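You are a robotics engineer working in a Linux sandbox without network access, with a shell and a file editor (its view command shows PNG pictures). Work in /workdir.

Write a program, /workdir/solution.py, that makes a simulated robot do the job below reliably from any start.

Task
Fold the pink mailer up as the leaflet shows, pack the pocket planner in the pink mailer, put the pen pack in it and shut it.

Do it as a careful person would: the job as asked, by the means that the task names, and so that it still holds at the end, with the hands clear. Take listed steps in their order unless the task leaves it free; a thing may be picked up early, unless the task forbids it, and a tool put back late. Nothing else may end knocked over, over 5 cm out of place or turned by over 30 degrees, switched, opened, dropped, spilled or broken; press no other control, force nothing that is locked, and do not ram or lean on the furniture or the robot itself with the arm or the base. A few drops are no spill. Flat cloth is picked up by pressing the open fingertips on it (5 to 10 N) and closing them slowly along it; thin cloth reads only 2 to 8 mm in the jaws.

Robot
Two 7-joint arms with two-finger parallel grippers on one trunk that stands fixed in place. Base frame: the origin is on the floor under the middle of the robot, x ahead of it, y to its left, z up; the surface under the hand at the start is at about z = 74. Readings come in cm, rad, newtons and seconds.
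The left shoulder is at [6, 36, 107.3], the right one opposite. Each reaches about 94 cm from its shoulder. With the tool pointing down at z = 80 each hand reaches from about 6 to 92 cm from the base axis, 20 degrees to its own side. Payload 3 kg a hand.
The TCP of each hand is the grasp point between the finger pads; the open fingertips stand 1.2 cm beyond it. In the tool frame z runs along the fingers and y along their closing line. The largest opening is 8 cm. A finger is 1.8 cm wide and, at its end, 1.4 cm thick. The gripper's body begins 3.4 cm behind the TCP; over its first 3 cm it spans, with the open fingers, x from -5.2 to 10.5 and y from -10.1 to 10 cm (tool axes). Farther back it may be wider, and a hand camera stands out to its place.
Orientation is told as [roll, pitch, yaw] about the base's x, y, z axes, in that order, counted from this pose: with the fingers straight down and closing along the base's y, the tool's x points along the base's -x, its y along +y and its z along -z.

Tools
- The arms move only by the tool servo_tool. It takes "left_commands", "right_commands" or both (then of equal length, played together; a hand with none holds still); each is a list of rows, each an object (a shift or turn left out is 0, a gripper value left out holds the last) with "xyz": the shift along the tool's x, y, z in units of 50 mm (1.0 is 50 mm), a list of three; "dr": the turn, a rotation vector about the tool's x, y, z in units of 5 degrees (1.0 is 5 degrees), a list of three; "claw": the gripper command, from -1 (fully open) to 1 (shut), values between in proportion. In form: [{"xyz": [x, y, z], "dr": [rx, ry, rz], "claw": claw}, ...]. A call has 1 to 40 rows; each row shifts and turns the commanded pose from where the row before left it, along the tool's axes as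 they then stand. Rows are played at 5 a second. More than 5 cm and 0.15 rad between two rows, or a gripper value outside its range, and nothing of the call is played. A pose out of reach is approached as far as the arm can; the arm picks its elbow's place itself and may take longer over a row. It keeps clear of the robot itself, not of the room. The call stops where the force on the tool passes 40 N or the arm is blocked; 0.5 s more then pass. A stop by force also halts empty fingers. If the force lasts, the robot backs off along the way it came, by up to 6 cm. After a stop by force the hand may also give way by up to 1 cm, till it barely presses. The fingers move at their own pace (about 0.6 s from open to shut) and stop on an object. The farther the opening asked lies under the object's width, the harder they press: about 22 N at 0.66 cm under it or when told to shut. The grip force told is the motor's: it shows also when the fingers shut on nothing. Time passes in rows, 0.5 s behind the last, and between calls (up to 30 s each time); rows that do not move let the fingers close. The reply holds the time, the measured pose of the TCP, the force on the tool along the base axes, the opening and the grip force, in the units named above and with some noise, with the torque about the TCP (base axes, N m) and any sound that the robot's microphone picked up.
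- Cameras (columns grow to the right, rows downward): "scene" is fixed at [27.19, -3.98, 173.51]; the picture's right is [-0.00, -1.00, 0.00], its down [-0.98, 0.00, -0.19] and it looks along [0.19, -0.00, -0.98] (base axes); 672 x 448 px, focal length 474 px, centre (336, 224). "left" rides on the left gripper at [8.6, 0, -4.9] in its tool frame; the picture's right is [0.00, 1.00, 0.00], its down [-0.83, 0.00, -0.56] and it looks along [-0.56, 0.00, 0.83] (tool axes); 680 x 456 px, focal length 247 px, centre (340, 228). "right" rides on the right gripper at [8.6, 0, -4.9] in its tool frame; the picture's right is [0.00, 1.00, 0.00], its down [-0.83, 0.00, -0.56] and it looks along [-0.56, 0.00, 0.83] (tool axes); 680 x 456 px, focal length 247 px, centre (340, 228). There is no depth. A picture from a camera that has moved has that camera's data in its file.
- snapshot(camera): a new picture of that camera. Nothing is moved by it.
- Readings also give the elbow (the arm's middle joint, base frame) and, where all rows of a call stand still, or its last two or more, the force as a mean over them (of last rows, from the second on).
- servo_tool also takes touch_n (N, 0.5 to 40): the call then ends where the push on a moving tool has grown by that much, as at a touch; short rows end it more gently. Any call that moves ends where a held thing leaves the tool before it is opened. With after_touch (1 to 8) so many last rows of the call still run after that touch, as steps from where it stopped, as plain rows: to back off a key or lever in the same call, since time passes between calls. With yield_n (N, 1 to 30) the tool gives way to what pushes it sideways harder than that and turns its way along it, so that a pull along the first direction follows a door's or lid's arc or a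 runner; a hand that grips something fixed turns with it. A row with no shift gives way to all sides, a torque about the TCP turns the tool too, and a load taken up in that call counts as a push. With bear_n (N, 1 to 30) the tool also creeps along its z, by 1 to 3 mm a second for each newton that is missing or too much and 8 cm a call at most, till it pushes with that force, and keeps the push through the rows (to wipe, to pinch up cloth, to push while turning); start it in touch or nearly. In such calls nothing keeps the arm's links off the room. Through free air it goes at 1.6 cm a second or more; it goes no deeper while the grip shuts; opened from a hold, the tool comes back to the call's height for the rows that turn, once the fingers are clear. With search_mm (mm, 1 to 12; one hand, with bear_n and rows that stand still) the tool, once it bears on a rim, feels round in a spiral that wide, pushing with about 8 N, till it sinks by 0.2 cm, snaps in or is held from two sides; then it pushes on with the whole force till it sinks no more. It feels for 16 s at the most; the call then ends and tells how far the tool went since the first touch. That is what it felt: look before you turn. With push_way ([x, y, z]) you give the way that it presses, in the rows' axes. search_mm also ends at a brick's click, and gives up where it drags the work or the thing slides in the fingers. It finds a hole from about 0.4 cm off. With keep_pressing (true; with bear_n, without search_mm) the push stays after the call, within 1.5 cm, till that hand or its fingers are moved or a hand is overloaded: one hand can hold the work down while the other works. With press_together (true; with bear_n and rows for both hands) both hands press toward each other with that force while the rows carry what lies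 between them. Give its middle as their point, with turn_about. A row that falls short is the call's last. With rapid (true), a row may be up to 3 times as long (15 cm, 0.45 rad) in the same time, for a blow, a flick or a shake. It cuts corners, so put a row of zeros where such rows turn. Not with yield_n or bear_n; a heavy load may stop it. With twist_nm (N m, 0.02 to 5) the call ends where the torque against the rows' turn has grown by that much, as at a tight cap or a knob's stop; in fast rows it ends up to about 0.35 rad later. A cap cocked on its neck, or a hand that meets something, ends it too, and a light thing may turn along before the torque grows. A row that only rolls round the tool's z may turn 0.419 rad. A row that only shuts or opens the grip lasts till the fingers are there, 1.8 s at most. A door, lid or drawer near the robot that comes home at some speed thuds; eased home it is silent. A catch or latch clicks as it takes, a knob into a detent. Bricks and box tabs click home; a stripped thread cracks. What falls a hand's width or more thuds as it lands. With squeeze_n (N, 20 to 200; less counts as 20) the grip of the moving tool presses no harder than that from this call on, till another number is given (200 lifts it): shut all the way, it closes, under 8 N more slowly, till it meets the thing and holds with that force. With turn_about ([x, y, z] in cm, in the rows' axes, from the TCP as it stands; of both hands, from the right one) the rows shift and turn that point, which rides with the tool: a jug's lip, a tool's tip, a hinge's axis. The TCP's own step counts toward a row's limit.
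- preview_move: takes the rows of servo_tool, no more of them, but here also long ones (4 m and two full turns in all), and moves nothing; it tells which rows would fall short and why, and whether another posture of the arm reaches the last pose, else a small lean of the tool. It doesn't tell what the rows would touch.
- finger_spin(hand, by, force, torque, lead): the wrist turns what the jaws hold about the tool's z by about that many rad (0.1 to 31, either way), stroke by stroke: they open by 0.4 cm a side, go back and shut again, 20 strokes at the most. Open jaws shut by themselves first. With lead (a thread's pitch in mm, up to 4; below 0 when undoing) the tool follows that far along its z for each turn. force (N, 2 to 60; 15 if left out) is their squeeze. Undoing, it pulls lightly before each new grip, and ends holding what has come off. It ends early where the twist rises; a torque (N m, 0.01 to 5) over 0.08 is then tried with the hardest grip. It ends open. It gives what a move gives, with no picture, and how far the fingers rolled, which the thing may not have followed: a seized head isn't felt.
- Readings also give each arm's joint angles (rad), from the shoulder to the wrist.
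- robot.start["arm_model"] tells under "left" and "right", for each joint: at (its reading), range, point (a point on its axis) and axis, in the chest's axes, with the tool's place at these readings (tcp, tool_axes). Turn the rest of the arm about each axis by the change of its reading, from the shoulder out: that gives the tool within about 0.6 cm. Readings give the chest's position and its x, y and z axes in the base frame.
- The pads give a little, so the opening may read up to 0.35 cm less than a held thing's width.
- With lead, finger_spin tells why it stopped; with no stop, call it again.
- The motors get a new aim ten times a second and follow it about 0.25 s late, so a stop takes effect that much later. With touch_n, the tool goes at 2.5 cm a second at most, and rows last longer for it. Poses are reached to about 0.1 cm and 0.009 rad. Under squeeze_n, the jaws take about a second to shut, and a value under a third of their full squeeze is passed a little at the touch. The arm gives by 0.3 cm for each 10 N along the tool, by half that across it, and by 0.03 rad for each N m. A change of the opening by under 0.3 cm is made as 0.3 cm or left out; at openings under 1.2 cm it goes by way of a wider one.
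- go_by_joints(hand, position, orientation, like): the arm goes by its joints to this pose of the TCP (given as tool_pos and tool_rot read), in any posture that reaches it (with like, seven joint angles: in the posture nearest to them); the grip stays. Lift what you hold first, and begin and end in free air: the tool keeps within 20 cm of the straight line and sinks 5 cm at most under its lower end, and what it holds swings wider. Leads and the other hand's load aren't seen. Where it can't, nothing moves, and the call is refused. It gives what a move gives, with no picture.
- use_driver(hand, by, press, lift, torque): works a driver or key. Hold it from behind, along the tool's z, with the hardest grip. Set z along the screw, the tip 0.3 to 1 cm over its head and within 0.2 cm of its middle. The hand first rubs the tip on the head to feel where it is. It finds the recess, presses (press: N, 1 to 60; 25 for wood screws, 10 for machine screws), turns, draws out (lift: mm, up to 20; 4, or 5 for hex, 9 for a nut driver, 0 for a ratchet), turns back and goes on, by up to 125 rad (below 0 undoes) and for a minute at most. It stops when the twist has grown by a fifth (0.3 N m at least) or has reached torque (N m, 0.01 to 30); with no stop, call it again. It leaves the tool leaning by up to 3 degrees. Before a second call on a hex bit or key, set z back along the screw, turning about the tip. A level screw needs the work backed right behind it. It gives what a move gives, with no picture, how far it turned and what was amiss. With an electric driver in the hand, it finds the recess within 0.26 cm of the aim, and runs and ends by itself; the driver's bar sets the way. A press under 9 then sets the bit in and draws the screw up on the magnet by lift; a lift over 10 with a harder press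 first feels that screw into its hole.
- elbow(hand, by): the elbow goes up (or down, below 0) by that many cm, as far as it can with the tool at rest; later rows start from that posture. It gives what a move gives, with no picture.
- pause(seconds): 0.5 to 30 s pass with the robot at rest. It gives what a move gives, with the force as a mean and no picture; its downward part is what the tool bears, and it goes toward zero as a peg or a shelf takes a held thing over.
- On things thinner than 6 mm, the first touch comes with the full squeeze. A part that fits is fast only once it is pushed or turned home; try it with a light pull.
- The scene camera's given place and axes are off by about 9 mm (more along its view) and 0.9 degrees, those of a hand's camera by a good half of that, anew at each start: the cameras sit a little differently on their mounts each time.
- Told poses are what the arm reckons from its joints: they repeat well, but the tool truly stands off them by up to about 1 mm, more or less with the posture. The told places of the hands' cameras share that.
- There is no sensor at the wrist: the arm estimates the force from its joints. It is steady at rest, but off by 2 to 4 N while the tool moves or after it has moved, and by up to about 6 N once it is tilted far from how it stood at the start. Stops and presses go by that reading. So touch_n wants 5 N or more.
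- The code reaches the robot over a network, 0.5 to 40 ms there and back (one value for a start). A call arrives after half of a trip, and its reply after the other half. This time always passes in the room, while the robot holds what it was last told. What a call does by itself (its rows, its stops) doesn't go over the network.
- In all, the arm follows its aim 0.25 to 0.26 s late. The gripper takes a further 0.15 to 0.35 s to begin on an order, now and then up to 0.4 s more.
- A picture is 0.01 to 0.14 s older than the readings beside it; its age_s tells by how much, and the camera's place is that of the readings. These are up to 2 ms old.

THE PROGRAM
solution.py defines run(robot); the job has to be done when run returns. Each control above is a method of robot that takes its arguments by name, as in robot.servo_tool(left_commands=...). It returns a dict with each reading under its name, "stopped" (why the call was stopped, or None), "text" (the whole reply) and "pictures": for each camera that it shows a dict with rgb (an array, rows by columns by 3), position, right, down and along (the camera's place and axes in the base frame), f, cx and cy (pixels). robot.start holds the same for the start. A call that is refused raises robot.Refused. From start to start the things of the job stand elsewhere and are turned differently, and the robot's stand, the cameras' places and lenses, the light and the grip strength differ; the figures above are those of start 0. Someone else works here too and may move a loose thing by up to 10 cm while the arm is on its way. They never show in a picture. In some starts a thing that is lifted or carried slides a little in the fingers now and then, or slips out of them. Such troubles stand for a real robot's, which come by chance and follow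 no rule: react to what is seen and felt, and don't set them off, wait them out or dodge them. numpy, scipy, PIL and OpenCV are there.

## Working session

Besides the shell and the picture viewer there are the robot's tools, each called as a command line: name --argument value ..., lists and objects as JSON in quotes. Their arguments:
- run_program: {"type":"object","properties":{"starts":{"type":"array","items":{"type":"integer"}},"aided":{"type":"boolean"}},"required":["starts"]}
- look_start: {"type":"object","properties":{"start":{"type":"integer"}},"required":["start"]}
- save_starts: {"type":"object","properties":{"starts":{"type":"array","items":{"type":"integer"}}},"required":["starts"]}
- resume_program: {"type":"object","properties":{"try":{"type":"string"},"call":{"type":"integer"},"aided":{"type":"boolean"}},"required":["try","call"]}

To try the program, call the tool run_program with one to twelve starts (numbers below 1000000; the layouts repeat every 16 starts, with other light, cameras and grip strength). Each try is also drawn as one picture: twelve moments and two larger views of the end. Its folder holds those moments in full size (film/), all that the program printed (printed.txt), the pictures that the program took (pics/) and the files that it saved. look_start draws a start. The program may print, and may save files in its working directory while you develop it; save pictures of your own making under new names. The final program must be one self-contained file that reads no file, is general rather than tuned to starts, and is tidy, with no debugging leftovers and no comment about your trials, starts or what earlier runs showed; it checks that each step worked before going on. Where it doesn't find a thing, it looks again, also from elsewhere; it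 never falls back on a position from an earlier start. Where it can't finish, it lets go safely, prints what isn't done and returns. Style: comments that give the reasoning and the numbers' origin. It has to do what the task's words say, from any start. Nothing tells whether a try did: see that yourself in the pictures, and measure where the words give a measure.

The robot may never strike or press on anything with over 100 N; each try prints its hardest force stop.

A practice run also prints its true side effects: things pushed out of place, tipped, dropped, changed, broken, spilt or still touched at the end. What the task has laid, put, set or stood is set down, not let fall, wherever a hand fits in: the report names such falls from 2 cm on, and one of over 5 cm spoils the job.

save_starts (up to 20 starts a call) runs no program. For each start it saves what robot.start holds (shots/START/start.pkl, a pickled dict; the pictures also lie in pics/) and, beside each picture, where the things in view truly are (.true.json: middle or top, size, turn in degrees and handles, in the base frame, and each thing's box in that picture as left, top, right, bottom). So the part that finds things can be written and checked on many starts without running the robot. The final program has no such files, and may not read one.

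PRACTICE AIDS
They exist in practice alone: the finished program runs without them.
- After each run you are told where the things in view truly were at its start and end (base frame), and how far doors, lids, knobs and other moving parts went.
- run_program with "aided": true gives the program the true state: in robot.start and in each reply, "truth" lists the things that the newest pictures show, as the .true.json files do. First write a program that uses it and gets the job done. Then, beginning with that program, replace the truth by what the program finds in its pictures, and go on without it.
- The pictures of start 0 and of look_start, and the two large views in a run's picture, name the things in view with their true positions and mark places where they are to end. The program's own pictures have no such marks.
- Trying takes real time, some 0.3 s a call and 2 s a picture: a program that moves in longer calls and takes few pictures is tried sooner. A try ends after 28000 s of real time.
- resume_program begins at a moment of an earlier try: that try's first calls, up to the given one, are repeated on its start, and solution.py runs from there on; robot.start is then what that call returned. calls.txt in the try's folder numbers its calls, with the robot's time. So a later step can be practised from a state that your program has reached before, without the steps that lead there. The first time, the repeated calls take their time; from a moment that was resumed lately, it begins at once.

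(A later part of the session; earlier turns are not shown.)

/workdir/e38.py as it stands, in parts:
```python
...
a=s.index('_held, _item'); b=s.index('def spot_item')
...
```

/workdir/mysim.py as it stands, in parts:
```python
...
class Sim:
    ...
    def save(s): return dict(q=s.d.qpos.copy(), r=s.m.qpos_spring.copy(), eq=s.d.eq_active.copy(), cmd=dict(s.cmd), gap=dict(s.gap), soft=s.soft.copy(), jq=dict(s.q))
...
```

run_program --starts '[208,209,210,211,212,213,214,215]' --aided false

```text
start 208: the program ran to its end; ended at 854 s after 470 calls; force stops 0; side effects: none; picture: runs/114_start208/film.png
truly, at the start (base frame, cm): pink mailer middle [50.2, 11.2, 74.1], turned 143.0 degrees; pocket planner middle [39.5, -23.7, 75.2], turned -91.0 degrees; pink mailer inside top [49.9, 10.8, 74.3], turned 143.0 degrees; pen pack middle [49.3, -24.3, 75.2], turned -96.0 degrees; pink mailer front wall middle [55.2, 17.8, 74.1], turned to 0.0 degrees (shut 90.0, open 0.0); pink mailer left front ear middle [63.8, 11.1, 74.1], turned to -0.0 degrees (shut 90.0, open 0.0); pink mailer right front ear middle [46.5, 24.3, 74.1], turned to -0.0 degrees (shut 90.0, open 0.0); mailer leaflet middle [83.9, 8.0, 87.3], turned -87.0 degrees; pink mailer left outer wall middle [59.5, 4.0, 74.1], turned to -0.0 degrees (shut 90.0, open 0.0); pink mailer left wall top middle [62.2, 2.0, 74.1], turned to 0.0 degrees (shut 90.0, open 0.0); pink mailer left inner wall middle [64.7, 0.0, 74.1], turned to 0.0 degrees (shut 90.0, open 0.0); pink mailer right outer wall middle [40.8, 18.3, 74.1], turned to -0.0 degrees (shut 90.0, open 0.0); order tray middle [44.3, -24.0, 74.5], turned -93.0 degrees; pink mailer back wall middle [45.1, 4.5, 74.1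], turned to -0.0 degrees (shut 90.0, open 0.0); pink mailer right wall top middle [38.2, 20.3, 74.1], turned to 0.0 degrees (shut 90.0, open 0.0); pink mailer left back ear middle [53.8, -2.0, 74.1], turned to 0.0 degrees (shut 90.0, open 0.0)
truly, at the end (base frame, cm): order tray middle [44.3, -24.0, 74.5], turned -93.0 degrees; pink mailer left wall top middle [52.2, -3.4, 80.1], turned to 89.0 degrees (shut 90.0, open 0.0); pink mailer left outer wall middle [52.2, -3.7, 77.1], turned to 89.5 degrees (shut 90.0, open 0.0); pink mailer left inner wall middle [52.2, -3.0, 77.2], turned to 90.3 degrees (shut 90.0, open 0.0); pink mailer left lid wing middle [52.1, -2.4, 77.7], turned to 94.6 degrees (shut 90.0, open 0.0); pink mailer right wall top middle [52.0, 13.7, 80.0], turned to 94.8 degrees (shut 90.0, open 0.0); pink mailer right outer wall middle [52.0, 14.0, 77.1], turned to 89.6 degrees (shut 90.0, open 0.0); pink mailer right inner wall middle [52.0, 13.3, 77.1], turned to 84.7 degrees (shut 90.0, open 0.0); pink mailer right lid wing middle [52.0, 12.7, 77.7], turned to 93.1 degrees (shut 90.0, open 0.0); pink mailer lid middle [52.1, 5.1, 79.9], turned to 90.8 degrees (shut 90.0, open 0.0)
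truly, parts that move: pink mailer front wall turns from 90 (shut) to 0 (open) degrees: 0 at the start, -20 to 144.5 on the way, 89.3 at the end; pink mailer left front ear turns from 90 (shut) to 0 (open) degrees: -0 at the start, -17.7 to 160 on the way, 89.5 at the end; pink mailer right front ear turns from 90 (shut) to 0 (open) degrees: -0 at the start, -17.7 to 158.6 on the way, 89.5 at the end; pink mailer left outer wall turns from 90 (shut) to 0 (open) degrees: -0 at the start, -0.4 to 90.4 on the way, 89.5 at the end; pink mailer left wall top turns from 90 (shut) to 0 (open) degrees: 0 at the start, -0.4 to 99 on the way, 89 at the end; pink mailer left inner wall turns from 90 (shut) to 0 (open) degrees: 0 at the start, 0 to 107.3 on the way, 90.3 at the end; pink mailer right outer wall turns from 90 (shut) to 0 (open) degrees: -0 at the start, -1.2 to 90.4 on the way, 89.6 at the end; pink mailer back wall turns from 90 (shut) to 0 (open) degrees: -0 at the start, -0 to 145.2 on the way, 91.1 at the end
The mailer is folded, packed and shut.

start 209: the program ran to its end; ended at 856 s after 484 calls; force stops 2, the hardest at 44 N; side effects: none; picture: runs/114_start209/film.png
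truly, at the start (base frame, cm): pink mailer middle [54.0, 7.7, 74.1], turned 6.0 degrees; pocket planner middle [54.3, -24.8, 75.2], turned -108.0 degrees; pink mailer inside top [54.0, 8.1, 74.3], turned 6.0 degrees; pen pack middle [63.6, -28.2, 75.2], turned -113.0 degrees; order tray middle [58.9, -26.5, 74.5], turned -110.0 degrees; pink mailer right lid wing middle [62.0, 25.3, 74.1], turned to 0.0 degrees (shut 90.0, open 0.0); pink mailer lid middle [52.2, 24.2, 74.1], turned to -0.0 degrees (shut 90.0, open 0.0); pink mailer right back ear middle [63.9, 17.1, 74.1], turned to 0.0 degrees (shut 90.0, open 0.0); pink mailer back wall middle [53.1, 16.0, 74.1], turned to -0.0 degrees (shut 90.0, open 0.0); pink mailer tuck flap middle [51.4, 31.9, 74.1], turned to -0.0 degrees (shut 90.0, open 0.0); pink mailer right outer wall middle [65.8, 9.0, 74.1], turned to -0.0 degrees (shut 90.0, open 0.0); pink mailer left lid wing middle [42.4, 23.1, 74.1], turned to 0.0 degrees (shut 90.0, open 0.0); pink mailer right wall top middle [69.0, 9.4, 74.1], turned to 0.0 degrees (shut 90.0, open 0.0); pink mailer right inner wall middle [72.2, 9.7, 74.1], turned to 0.0 degrees (shut 90.0, open 0.0); pink mailer left back ear middle [42.3, 14.7, 74.1], turned to 0.0 degrees (shut 90.0, open 0.0); pink mailer front wall middle [54.9, -0.5, 74.1], turned to 0.0 degrees (shut 90.0, open 0.0)
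truly, at the end (base frame, cm): order tray middle [58.9, -26.5, 74.5], turned -110.0 degrees; pink mailer left wall top middle [54.7, -3.1, 80.1], turned to 90.4 degrees (shut 90.0, open 0.0); pink mailer left outer wall middle [54.7, -3.4, 77.1], turned to 89.5 degrees (shut 90.0, open 0.0); pink mailer left lid wing middle [54.6, -2.1, 77.7], turned to 93.4 degrees (shut 90.0, open 0.0); pink mailer left inner wall middle [54.7, -2.7, 77.1], turned to 88.9 degrees (shut 90.0, open 0.0); pink mailer right wall top middle [54.1, 14.0, 80.1], turned to 88.1 degrees (shut 90.0, open 0.0); pink mailer right outer wall middle [54.1, 14.3, 77.1], turned to 89.5 degrees (shut 90.0, open 0.0); pink mailer right inner wall middle [54.1, 13.6, 77.2], turned to 91.2 degrees (shut 90.0, open 0.0); pink mailer right lid wing middle [54.1, 13.0, 77.7], turned to 94.6 degrees (shut 90.0, open 0.0); pink mailer lid middle [54.3, 5.5, 79.9], turned to 91.0 degrees (shut 90.0, open 0.0)
truly, parts that move: pink mailer right lid wing turns from 90 (shut) to 0 (open) degrees: 0 at the start, 0 to 161.1 on the way, 94.6 at the end; pink mailer lid turns from 90 (shut) to 0 (open) degrees: -0 at the start, -88.4 to 91 on the way, 91 at the end; pink mailer right back ear turns from 90 (shut) to 0 (open) degrees: 0 at the start, -22.1 to 156.9 on the way, 89.5 at the end; pink mailer back wall turns from 90 (shut) to 0 (open) degrees: -0 at the start, -0 to 145.9 on the way, 91.1 at the end; pink mailer tuck flap turns from 90 (shut) to 0 (open) degrees: -0 at the start, -0 to 117.5 on the way, 88.5 at the end; pink mailer right outer wall turns from 90 (shut) to 0 (open) degrees: -0 at the start, -1.4 to 90.4 on the way, 89.5 at the end; pink mailer left lid wing turns from 90 (shut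) to 0 (open) degrees: 0 at the start, -0.6 to 158.9 on the way, 93.4 at the end; pink mailer right wall top turns from 90 (shut) to 0 (open) degrees: 0 at the start, 0 to 92.1 on the way, 88.1 at the end
The mailer is folded, packed and shut.

start 210: the program ran to its end; ended at 810 s after 459 calls; force stops 2, the hardest at 43 N; side effects: none; picture: runs/114_start210/film.png
truly, at the start (base frame, cm): pink mailer middle [44.0, 10.1, 74.1], turned -131.0 degrees; pocket planner middle [46.1, -23.1, 75.2], turned -120.0 degrees; pink mailer inside top [44.3, 9.8, 74.3], turned -131.0 degrees; pen pack middle [54.4, -28.3, 75.2], turned -125.0 degrees; pink mailer left outer wall middle [51.8, 18.9, 74.1], turned to -0.0 degrees (shut 90.0, open 0.0); pink mailer left wall top middle [54.0, 21.4, 74.1], turned to 0.0 degrees (shut 90.0, open 0.0); pink mailer left inner wall middle [56.1, 23.8, 74.1], turned to 0.0 degrees (shut 90.0, open 0.0); pink mailer left back ear middle [57.3, 12.8, 74.1], turned to 0.0 degrees (shut 90.0, open 0.0); pink mailer left front ear middle [45.0, 23.6, 74.1], turned to -0.0 degrees (shut 90.0, open 0.0); order tray middle [50.2, -25.7, 74.5], turned -122.0 degrees; pink mailer back wall middle [50.3, 4.5, 74.1], turned to -0.0 degrees (shut 90.0, open 0.0); pink mailer front wall middle [37.8, 15.6, 74.1], turned to 0.0 degrees (shut 90.0, open 0.0); pink mailer left lid wing middle [62.9, 6.4, 74.1], turned to 0.0 degrees (shut 90.0, open 0.0); pink mailer lid middle [56.4, -0.9, 74.1], turned to -0.0 degrees (shut 90.0, open 0.0); pink mailer right outer wall middle [36.2, 1.2, 74.1], turned to -0.0 degrees (shut 90.0, open 0.0); pink mailer right back ear middle [42.9, -3.5, 74.1], turned to 0.0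 degrees (shut 90.0, open 0.0)
truly, at the end (base frame, cm): pink mailer middle [54.2, 5.6, 74.1], turned 90.0 degrees; order tray middle [50.2, -25.7, 74.5], turned -122.0 degrees; pink mailer left wall top middle [54.1, -2.9, 80.1], turned to 87.8 degrees (shut 90.0, open 0.0); pink mailer left outer wall middle [54.1, -3.2, 77.1], turned to 89.5 degrees (shut 90.0, open 0.0); pink mailer left lid wing middle [54.1, -1.9, 77.8], turned to 93.4 degrees (shut 90.0, open 0.0); pink mailer left inner wall middle [54.1, -2.5, 77.2], turned to 91.5 degrees (shut 90.0, open 0.0); pink mailer right wall top middle [54.2, 14.2, 80.0], turned to 94.8 degrees (shut 90.0, open 0.0); pink mailer right outer wall middle [54.3, 14.5, 77.1], turned to 89.6 degrees (shut 90.0, open 0.0); pink mailer right inner wall middle [54.2, 13.8, 77.1], turned to 84.8 degrees (shut 90.0, open 0.0); pink mailer right lid wing middle [54.2, 13.2, 77.8], turned to 94.5 degrees (shut 90.0, open 0.0); pink mailer lid middle [54.1, 5.6, 80.0], turned to 90.1 degrees (shut 90.0, open 0.0)
truly, parts that move: pink mailer left outer wall turns from 90 (shut) to 0 (open) degrees: -0 at the start, -0.6 to 90.4 on the way, 89.5 at the end; pink mailer left wall top turns from 90 (shut) to 0 (open) degrees: 0 at the start, -0.4 to 98.5 on the way, 87.8 at the end; pink mailer left inner wall turns from 90 (shut) to 0 (open) degrees: 0 at the start, 0 to 96.5 on the way, 91.5 at the end; pink mailer left back ear turns from 90 (shut) to 0 (open) degrees: 0 at the start, -21.7 to 159.4 on the way, 89.5 at the end; pink mailer left front ear turns from 90 (shut) to 0 (open) degrees: -0 at the start, -17.5 to 158.4 on the way, 89.5 at the end; pink mailer back wall turns from 90 (shut) to 0 (open) degrees: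 -0 at the start, -0 to 145.8 on the way, 91 at the end; pink mailer front wall turns from 90 (shut) to 0 (open) degrees: 0 at the start, -20.4 to 144.5 on the way, 89.4 at the end; pink mailer left lid wing turns from 90 (shut) to 0 (open) degrees: 0 at the start, -0.5 to 159.1 on the way, 93.4 at the end
The mailer is folded, packed and shut.

start 211: the program ran to its end; ended at 917 s after 515 calls; force stops 3, the hardest at 41 N; side effects: none; picture: runs/114_start211/film.png
truly, at the start (base frame, cm): pink mailer middle [60.9, 18.0, 74.1], turned 40.0 degrees; pocket planner middle [55.7, -27.4, 75.2], turned -76.0 degrees; pink mailer inside top [60.7, 18.3, 74.3], turned 40.0 degrees; pen pack middle [65.3, -25.4, 75.2], turned -81.0 degrees; pink mailer back wall middle [55.6, 24.5, 74.1], turned to -0.0 degrees (shut 90.0, open 0.0); order tray middle [60.4, -26.4, 74.5], turned -78.0 degrees; pink mailer lid middle [50.4, 30.8, 74.1], turned to -0.0 degrees (shut 90.0, open 0.0); pink mailer right back ear middle [64.1, 31.3, 74.1], turned to 0.0 degrees (shut 90.0, open 0.0); pink mailer left back ear middle [47.3, 17.4, 74.1], turned to 0.0 degrees (shut 90.0, open 0.0); pink mailer right outer wall middle [70.0, 25.5, 74.1], turned to -0.0 degrees (shut 90.0, open 0.0); pink mailer right lid wing middle [58.0, 37.1, 74.1], turned to 0.0 degrees (shut 90.0, open 0.0); pink mailer left outer wall middle [51.8, 10.5, 74.1], turned to -0.0 degrees (shut 90.0, open 0.0); pink mailer left lid wing middle [42.8, 24.5, 74.1], turned to 0.0 degrees (shut 90.0, open 0.0); pink mailer front wall middle [66.2, 11.6, 74.1], turned to 0.0 degrees (shut 90.0, open 0.0); pink mailer right wall top middle [72.6, 27.6, 74.1], turned to 0.0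 degrees (shut 90.0, open 0.0); pink mailer left wall top middle [49.3, 8.4, 74.1], turned to 0.0 degrees (shut 90.0, open 0.0)
truly, at the end (base frame, cm): order tray middle [60.4, -26.5, 74.5], turned -78.0 degrees; pink mailer left wall top middle [54.5, -3.6, 80.1], turned to 88.2 degrees (shut 90.0, open 0.0); pink mailer left outer wall middle [54.5, -3.9, 77.1], turned to 89.5 degrees (shut 90.0, open 0.0); pink mailer left lid wing middle [54.5, -2.7, 77.8], turned to 91.7 degrees (shut 90.0, open 0.0); pink mailer left inner wall middle [54.5, -3.2, 77.2], turned to 91.1 degrees (shut 90.0, open 0.0); pink mailer right wall top middle [54.6, 13.5, 80.1], turned to 89.9 degrees (shut 90.0, open 0.0); pink mailer right outer wall middle [54.6, 13.8, 77.1], turned to 89.5 degrees (shut 90.0, open 0.0); pink mailer lid middle [54.5, 4.9, 79.9], turned to 90.2 degrees (shut 90.0, open 0.0); pink mailer right inner wall middle [54.6, 13.1, 77.2], turned to 89.4 degrees (shut 90.0, open 0.0); pink mailer right lid wing middle [54.5, 12.5, 77.8], turned to 93.0 degrees (shut 90.0, open 0.0)
truly, parts that move: pink mailer back wall turns from 90 (shut) to 0 (open) degrees: -0 at the start, -0.4 to 147 on the way, 91 at the end; pink mailer lid turns from 90 (shut) to 0 (open) degrees: -0 at the start, -88.6 to 90.2 on the way, 90.2 at the end; pink mailer right back ear turns from 90 (shut) to 0 (open) degrees: 0 at the start, -25.1 to 155.7 on the way, 89.5 at the end; pink mailer left back ear turns from 90 (shut) to 0 (open) degrees: 0 at the start, -25.1 to 158 on the way, 89.5 at the end; pink mailer right outer wall turns from 90 (shut) to 0 (open) degrees: -0 at the start, -1.6 to 90.4 on the way, 89.5 at the end; pink mailer right lid wing turns from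 90 (shut) to 0 (open) degrees: 0 at the start, 0 to 158.9 on the way, 93 at the end; pink mailer left outer wall turns from 90 (shut) to 0 (open) degrees: -0 at the start, -0.5 to 90.4 on the way, 89.5 at the end; pink mailer left lid wing turns from 90 (shut) to 0 (open) degrees: 0 at the start, -0.6 to 168 on the way, 91.7 at the end
Trouble while raising the front wall: stopped in row 19 (right hand): the force on the tool passed its limit at 40 N (the readings are from after the stop); the commanded pose is now the measured one.
The mailer is folded, packed and shut.

start 212: the program ran to its end; ended at 850 s after 477 calls; force stops 2, the hardest at 45 N; side effects: none; picture: runs/114_start212/film.png
truly, at the start (base frame, cm): pink mailer middle [53.8, 14.5, 74.1], turned -131.0 degrees; pocket planner middle [44.9, -30.8, 75.2], turned -99.0 degrees; pink mailer inside top [54.1, 14.2, 74.3], turned -131.0 degrees; pen pack middle [54.5, -32.6, 75.2], turned -104.0 degrees; order tray middle [49.6, -31.6, 74.5], turned -101.0 degrees; pink mailer left outer wall middle [61.6, 23.3, 74.1], turned to -0.0 degrees (shut 90.0, open 0.0); pink mailer left wall top middle [63.8, 25.8, 74.1], turned to 0.0 degrees (shut 90.0, open 0.0); pink mailer left back ear middle [67.2, 17.2, 74.1], turned to 0.0 degrees (shut 90.0, open 0.0); pink mailer left inner wall middle [65.9, 28.2, 74.1], turned to 0.0 degrees (shut 90.0, open 0.0); pink mailer left front ear middle [54.8, 28.0, 74.1], turned to -0.0 degrees (shut 90.0, open 0.0); pink mailer back wall middle [60.1, 8.9, 74.1], turned to -0.0 degrees (shut 90.0, open 0.0); pink mailer left lid wing middle [72.8, 10.9, 74.1], turned to 0.0 degrees (shut 90.0, open 0.0); pink mailer front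 wall middle [47.6, 20.0, 74.1], turned to 0.0 degrees (shut 90.0, open 0.0); pink mailer lid middle [66.2, 3.5, 74.1], turned to -0.0 degrees (shut 90.0, open 0.0); pink mailer right lid wing middle [59.7, -3.9, 74.1], turned to 0.0 degrees (shut 90.0, open 0.0); pink mailer right back ear middle [52.8, 0.9, 74.1], turned to 0.0 degrees (shut 90.0, open 0.0)
truly, at the end (base frame, cm): order tray middle [49.6, -31.6, 74.5], turned -101.0 degrees; pink mailer left wall top middle [55.0, -3.3, 80.1], turned to 87.8 degrees (shut 90.0, open 0.0); pink mailer left outer wall middle [55.0, -3.6, 77.1], turned to 89.5 degrees (shut 90.0, open 0.0); pink mailer left lid wing middle [54.9, -2.3, 77.7], turned to 93.5 degrees (shut 90.0, open 0.0); pink mailer left inner wall middle [55.0, -2.9, 77.2], turned to 91.5 degrees (shut 90.0, open 0.0); pink mailer right wall top middle [54.7, 13.7, 80.0], turned to 94.8 degrees (shut 90.0, open 0.0); pink mailer right outer wall middle [54.7, 14.1, 77.1], turned to 89.6 degrees (shut 90.0, open 0.0); pink mailer right inner wall middle [54.7, 13.4, 77.1], turned to 84.8 degrees (shut 90.0, open 0.0); pink mailer right lid wing middle [54.6, 12.8, 77.7], turned to 93.2 degrees (shut 90.0, open 0.0); pink mailer lid middle [54.8, 5.2, 79.9], turned to 90.7 degrees (shut 90.0, open 0.0)
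truly, parts that move: pink mailer left outer wall turns from 90 (shut) to 0 (open) degrees: -0 at the start, -0.6 to 90.4 on the way, 89.5 at the end; pink mailer left wall top turns from 90 (shut) to 0 (open) degrees: 0 at the start, -0.4 to 99 on the way, 87.8 at the end; pink mailer left back ear turns from 90 (shut) to 0 (open) degrees: 0 at the start, -21.9 to 158.1 on the way, 89.5 at the end; pink mailer left inner wall turns from 90 (shut) to 0 (open) degrees: 0 at the start, 0 to 109.5 on the way, 91.5 at the end; pink mailer left front ear turns from 90 (shut) to 0 (open) degrees: -0 at the start, -19 to 157.9 on the way, 89.5 at the end; pink mailer back wall turns from 90 (shut) to 0 (open) degrees: -0 at the start, -0 to 145.9 on the way, 91 at the end; pink mailer left lid wing turns from 90 (shut) to 0 (open) degrees: 0 at the start, 0 to 159.5 on the way, 93.5 at the end; pink mailer front wall turns from 90 (shut) to 0 (open) degrees: 0 at the start, -19.5 to 145.1 on the way, 89.4 at the end
The mailer is folded, packed and shut.

start 213: the program ran to its end; ended at 877 s after 483 calls; force stops 0; side effects: none; picture: runs/114_start213/film.png
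truly, at the start (base frame, cm): pink mailer middle [49.0, 5.9, 74.1], turned 23.0 degrees; pocket planner middle [49.8, -25.6, 75.2], turned -81.0 degrees; pink mailer inside top [48.9, 6.2, 74.3], turned 23.0 degrees; pen pack middle [59.5, -24.4, 75.2], turned -86.0 degrees; pink mailer right inner wall middle [65.9, 13.1, 74.1], turned to 0.0 degrees (shut 90.0, open 0.0); pink mailer right wall top middle [62.9, 11.8, 74.1], turned to 0.0 degrees (shut 90.0, open 0.0); pink mailer right back ear middle [55.8, 17.7, 74.1], turned to 0.0 degrees (shut 90.0, open 0.0); pink mailer right outer wall middle [59.9, 10.5, 74.1], turned to -0.0 degrees (shut 90.0, open 0.0); order tray middle [54.6, -25.0, 74.5], turned -83.0 degrees; pink mailer right lid wing middle [51.5, 25.0, 74.1], turned to 0.0 degrees (shut 90.0, open 0.0); pink mailer right front ear middle [62.3, 2.6, 74.1], turned to -0.0 degrees (shut 90.0, open 0.0); pink mailer back wall middle [45.7, 13.6, 74.1], turned to -0.0 degrees (shut 90.0, open 0.0); pink mailer lid middle [42.5, 21.1, 74.1], turned to -0.0 degrees (shut 90.0, open 0.0); pink mailer left front ear middle [42.3, -6.0, 74.1], turned to -0.0 degrees (shut 90.0, open 0.0); pink mailer front wall middle [52.3, -1.8, 74.1], turned to 0.0 degrees (shut 90.0, open 0.0); pink mailer tuck flap middle [39.4, 28.3, 74.1], turned to -0.0 degrees (shut 90.0, open 0.0)
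truly, at the end (base frame, cm): order tray middle [54.6, -25.0, 74.5], turned -83.0 degrees; pink mailer left wall top middle [54.9, -3.6, 80.1], turned to 88.2 degrees (shut 90.0, open 0.0); pink mailer left outer wall middle [54.9, -4.0, 77.1], turned to 89.5 degrees (shut 90.0, open 0.0); pink mailer left lid wing middle [54.8, -2.7, 77.7], turned to 94.0 degrees (shut 90.0, open 0.0); pink mailer left inner wall middle [54.9, -3.2, 77.2], turned to 91.1 degrees (shut 90.0, open 0.0); pink mailer right wall top middle [54.7, 13.4, 80.0], turned to 94.8 degrees (shut 90.0, open 0.0); pink mailer right outer wall middle [54.7, 13.8, 77.1], turned to 89.6 degrees (shut 90.0, open 0.0); pink mailer lid middle [54.8, 4.9, 79.9], turned to 91.1 degrees (shut 90.0, open 0.0); pink mailer right inner wall middle [54.7, 13.0, 77.1], turned to 84.7 degrees (shut 90.0, open 0.0); pink mailer right lid wing middle [54.7, 12.5, 77.7], turned to 93.8 degrees (shut 90.0, open 0.0)
truly, parts that move: pink mailer right inner wall turns from 90 (shut) to 0 (open) degrees: 0 at the start, 0 to 100.8 on the way, 84.7 at the end; pink mailer right wall top turns from 90 (shut) to 0 (open) degrees: 0 at the start, 0 to 95.3 on the way, 94.8 at the end; pink mailer right back ear turns from 90 (shut) to 0 (open) degrees: 0 at the start, -21 to 156.8 on the way, 89.5 at the end; pink mailer right outer wall turns from 90 (shut) to 0 (open) degrees: -0 at the start, -1.1 to 90.4 on the way, 89.6 at the end; pink mailer right lid wing turns from 90 (shut) to 0 (open) degrees: 0 at the start, -0.1 to 160 on the way, 93.8 at the end; pink mailer right front ear turns from 90 (shut) to 0 (open) degrees: -0 at the start, -20.5 to 158.5 on the way, 89.5 at the end; pink mailer back wall turns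 from 90 (shut) to 0 (open) degrees: -0 at the start, -0 to 145.5 on the way, 90.9 at the end; pink mailer lid turns from 90 (shut) to 0 (open) degrees: -0 at the start, -88.7 to 91.1 on the way, 91.1 at the end
The mailer is folded, packed and shut.

start 214: the program ran to its end; ended at 856 s after 480 calls; force stops 0; side effects: none; picture: runs/114_start214/film.png
truly, at the start (base frame, cm): pink mailer middle [53.4, 13.2, 74.1], turned -13.0 degrees; pocket planner middle [44.6, -28.0, 75.2], turned -99.0 degrees; pink mailer inside top [53.5, 13.6, 74.3], turned -13.0 degrees; pen pack middle [54.2, -29.8, 75.2], turned -104.0 degrees; pink mailer right back ear middle [65.8, 18.8, 74.1], turned to 0.0 degrees (shut 90.0, open 0.0); pink mailer right outer wall middle [64.9, 10.6, 74.1], turned to -0.0 degrees (shut 90.0, open 0.0); pink mailer back wall middle [55.3, 21.4, 74.1], turned to -0.0 degrees (shut 90.0, open 0.0); order tray middle [49.3, -28.9, 74.5], turned -101.0 degrees; pink mailer right wall top middle [68.1, 9.8, 74.1], turned to 0.0 degrees (shut 90.0, open 0.0); pink mailer right lid wing middle [66.7, 27.2, 74.1], turned to 0.0 degrees (shut 90.0, open 0.0); pink mailer right inner wall middle [71.2, 9.1, 74.1], turned to 0.0 degrees (shut 90.0, open 0.0); pink mailer lid middle [57.1, 29.4, 74.1], turned to -0.0 degrees (shut 90.0, open 0.0); pink mailer right front ear middle [62.1, 2.8, 74.1], turned to -0.0 degrees (shut 90.0, open 0.0); pink mailer front wall middle [51.5, 5.1, 74.1], turned to 0.0 degrees (shut 90.0, open 0.0); pink mailer left back ear middle [44.7, 23.7, 74.1], turned to 0.0 degrees (shut 90.0, open 0.0); pink mailer tuck flap middle [58.9, 37.0, 74.1], turned to -0.0 degrees (shut 90.0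, open 0.0)
truly, at the end (base frame, cm): order tray middle [49.3, -28.9, 74.5], turned -101.0 degrees; pink mailer left wall top middle [55.1, -3.4, 80.1], turned to 88.6 degrees (shut 90.0, open 0.0); pink mailer left outer wall middle [55.1, -3.7, 77.1], turned to 89.5 degrees (shut 90.0, open 0.0); pink mailer left inner wall middle [55.1, -3.0, 77.2], turned to 90.7 degrees (shut 90.0, open 0.0); pink mailer left lid wing middle [55.0, -2.4, 77.7], turned to 95.1 degrees (shut 90.0, open 0.0); pink mailer right wall top middle [54.8, 13.7, 80.0], turned to 94.8 degrees (shut 90.0, open 0.0); pink mailer right outer wall middle [54.7, 14.0, 77.1], turned to 89.6 degrees (shut 90.0, open 0.0); pink mailer right inner wall middle [54.8, 13.3, 77.1], turned to 84.8 degrees (shut 90.0, open 0.0); pink mailer right lid wing middle [54.7, 12.7, 77.7], turned to 93.2 degrees (shut 90.0, open 0.0); pink mailer lid middle [54.9, 5.1, 79.9], turned to 90.8 degrees (shut 90.0, open 0.0)
truly, parts that move: pink mailer right back ear turns from 90 (shut) to 0 (open) degrees: 0 at the start, -22.3 to 157.1 on the way, 89.5 at the end; pink mailer right outer wall turns from 90 (shut) to 0 (open) degrees: -0 at the start, -1.1 to 90.3 on the way, 89.6 at the end; pink mailer back wall turns from 90 (shut) to 0 (open) degrees: -0 at the start, -0 to 146 on the way, 91.1 at the end; pink mailer right wall top turns from 90 (shut) to 0 (open) degrees: 0 at the start, 0 to 95.3 on the way, 94.8 at the end; pink mailer right lid wing turns from 90 (shut) to 0 (open) degrees: 0 at the start, 0 to 158.8 on the way, 93.2 at the end; pink mailer right inner wall turns from 90 (shut) to 0 (open) degrees: 0 at the start, 0 to 106.8 on the way, 84.8 at the end; pink mailer lid turns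 from 90 (shut) to 0 (open) degrees: -0 at the start, -88.5 to 90.8 on the way, 90.8 at the end; pink mailer right front ear turns from 90 (shut) to 0 (open) degrees: -0 at the start, -16.4 to 159 on the way, 89.5 at the end
The mailer is folded, packed and shut.

start 215: the program ran to its end; ended at 828 s after 466 calls; force stops 0; side effects: none; picture: runs/114_start215/film.png
truly, at the start (base frame, cm): pink mailer middle [56.9, 20.5, 74.1], turned 123.0 degrees; pocket planner middle [55.8, -19.8, 75.2], turned -97.0 degrees; pink mailer inside top [56.5, 20.2, 74.3], turned 123.0 degrees; pen pack middle [65.5, -21.3, 75.2], turned -102.0 degrees; order tray middle [60.6, -20.5, 74.5], turned -99.0 degrees; pink mailer right outer wall middle [50.4, 30.3, 74.1], turned to -0.0 degrees (shut 90.0, open 0.0); pink mailer right front ear middle [57.8, 34.0, 74.1], turned to -0.0 degrees (shut 90.0, open 0.0); pink mailer right wall top middle [48.6, 33.1, 74.1], turned to 0.0 degrees (shut 90.0, open 0.0); pink mailer right inner wall middle [46.8, 35.8, 74.1], turned to 0.0 degrees (shut 90.0, open 0.0); pink mailer front wall middle [63.8, 25.0, 74.1], turned to 0.0 degrees (shut 90.0, open 0.0); pink mailer right back ear middle [44.1, 25.0, 74.1], turned to 0.0 degrees (shut 90.0, open 0.0); pink mailer back wall middle [49.9, 15.9, 74.1], turned to -0.0 degrees (shut 90.0, open 0.0); pink mailer right lid wing middle [37.6, 19.6, 74.1], turned to 0.0 degrees (shut 90.0, open 0.0); pink mailer left front ear middle [69.7, 15.9, 74.1], turned to -0.0 degrees (shut 90.0, open 0.0); pink mailer left outer wall middle [63.3, 10.6, 74.1], turned to -0.0 degrees (shut 90.0, open 0.0); pink mailer lid middle [43.0, 11.4, 74.1], turned to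 -0.0 degrees (shut 90.0, open 0.0)
truly, at the end (base frame, cm): order tray middle [60.6, -20.5, 74.5], turned -99.0 degrees; pink mailer left wall top middle [55.6, -3.0, 80.1], turned to 88.0 degrees (shut 90.0, open 0.0); pink mailer left outer wall middle [55.6, -3.3, 77.1], turned to 89.5 degrees (shut 90.0, open 0.0); pink mailer left lid wing middle [55.5, -2.1, 77.7], turned to 93.4 degrees (shut 90.0, open 0.0); pink mailer left inner wall middle [55.6, -2.6, 77.2], turned to 91.3 degrees (shut 90.0, open 0.0); pink mailer right wall top middle [54.8, 14.0, 80.0], turned to 94.8 degrees (shut 90.0, open 0.0); pink mailer right outer wall middle [54.8, 14.3, 77.1], turned to 89.6 degrees (shut 90.0, open 0.0); pink mailer right inner wall middle [54.9, 13.6, 77.1], turned to 84.7 degrees (shut 90.0, open 0.0); pink mailer right lid wing middle [54.8, 13.0, 77.7], turned to 94.6 degrees (shut 90.0, open 0.0); pink mailer lid middle [55.2, 5.5, 79.9], turned to 90.9 degrees (shut 90.0, open 0.0)
truly, parts that move: pink mailer right outer wall turns from 90 (shut) to 0 (open) degrees: -0 at the start, -1.2 to 90.4 on the way, 89.6 at the end; pink mailer right front ear turns from 90 (shut) to 0 (open) degrees: -0 at the start, -16.1 to 159.2 on the way, 89.5 at the end; pink mailer right wall top turns from 90 (shut) to 0 (open) degrees: 0 at the start, 0 to 95.3 on the way, 94.8 at the end; pink mailer right inner wall turns from 90 (shut) to 0 (open) degrees: 0 at the start, 0 to 104.5 on the way, 84.7 at the end; pink mailer front wall turns from 90 (shut) to 0 (open) degrees: 0 at the start, -19 to 143.9 on the way, 89.4 at the end; pink mailer right back ear turns from 90 (shut) to 0 (open) degrees: 0 at the start, -25 to 156.7 on the way, 89.5 at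 the end; pink mailer back wall turns from 90 (shut) to 0 (open) degrees: -0 at the start, -0 to 147 on the way, 91 at the end; pink mailer right lid wing turns from 90 (shut) to 0 (open) degrees: 0 at the start, 0 to 160.9 on the way, 94.6 at the end
The mailer is folded, packed and shut.
```

View /workdir/runs/114_start211/film.png

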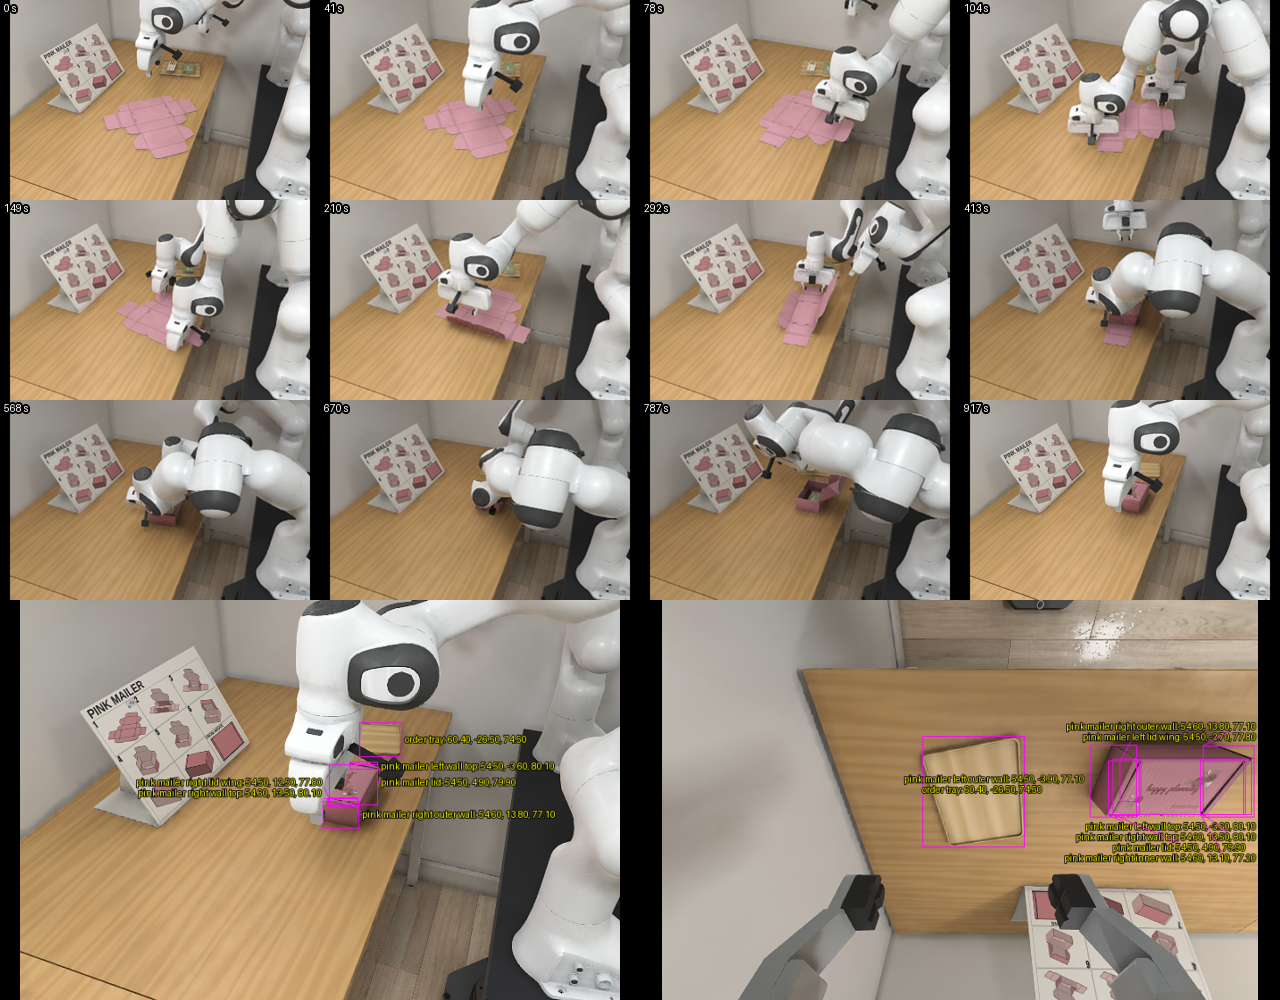

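```bash
cd /workdir; ls runs/114_start211 runs/114_start211/film; ls runs/114_start211/pics | wc -l; ls runs/114_start211/pics | tail -8; tail -5 runs/114_start211/calls.txt | cut -c1-250; grep -c . runs/114_start211/calls.txt; cat runs/114_start211/printed.txt
```

```text
runs/114_start211:
calls.txt
film
film.png
pics
printed.txt
solution.py

runs/114_start211/film:
00_0s.png
01_41s.png
02_78s.png
03_104s.png
04_149s.png
05_210s.png
06_292s.png
07_413s.png
08_568s.png
09_670s.png
10_787s.png
11_917s.png
178
536_left.json
536_left.png
537_right.json
537_right.png
560_left.json
560_left.png
561_right.json
561_right.png
510 909.1 s go_by_joints
511 910.1 s go_by_joints
512 911.4 s go_by_joints
513 913.4 s go_by_joints
514 916.9 s go_by_joints
514
Trouble while raising the front wall: stopped in row 19 (right hand): the force on the tool passed its limit at 40 N (the readings are from after the stop); the commanded pose is now the measured one.
The mailer is folded, packed and shut.
```

```bash
cd /workdir; cat > sheet.py <<'E'
import sys,glob
from PIL import Image,ImageDraw
ds=sorted(glob.glob('runs/%s_*'%sys.argv[1])); W,H=300,250
n=len(ds); cols=2; rows=(n+1)//2
S=Image.new('RGB',(W*3*cols//1,H*rows))
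for i,d in enumerate(ds):
    fs=sorted(glob.glob(d+'/pics/*.png'))
    for j,(k,box) in enumerate(((-9,(220,60,480,277)),(-2,(220,70,460,270)),(-1,(220,90,460,290)))):
        im=Image.open(fs[k]).crop(box).resize((W,H),Image.LANCZOS); ImageDraw.Draw(im).text((3,3),d[-3:]+' '+fs[k].split('/')[-1],fill=(0,0,255))
        S.paste(im,((i%2*3+j)*W,i//2*H))
S.save('v/a.png')
E
python sheet.py 114
```

```text
(no output)
```

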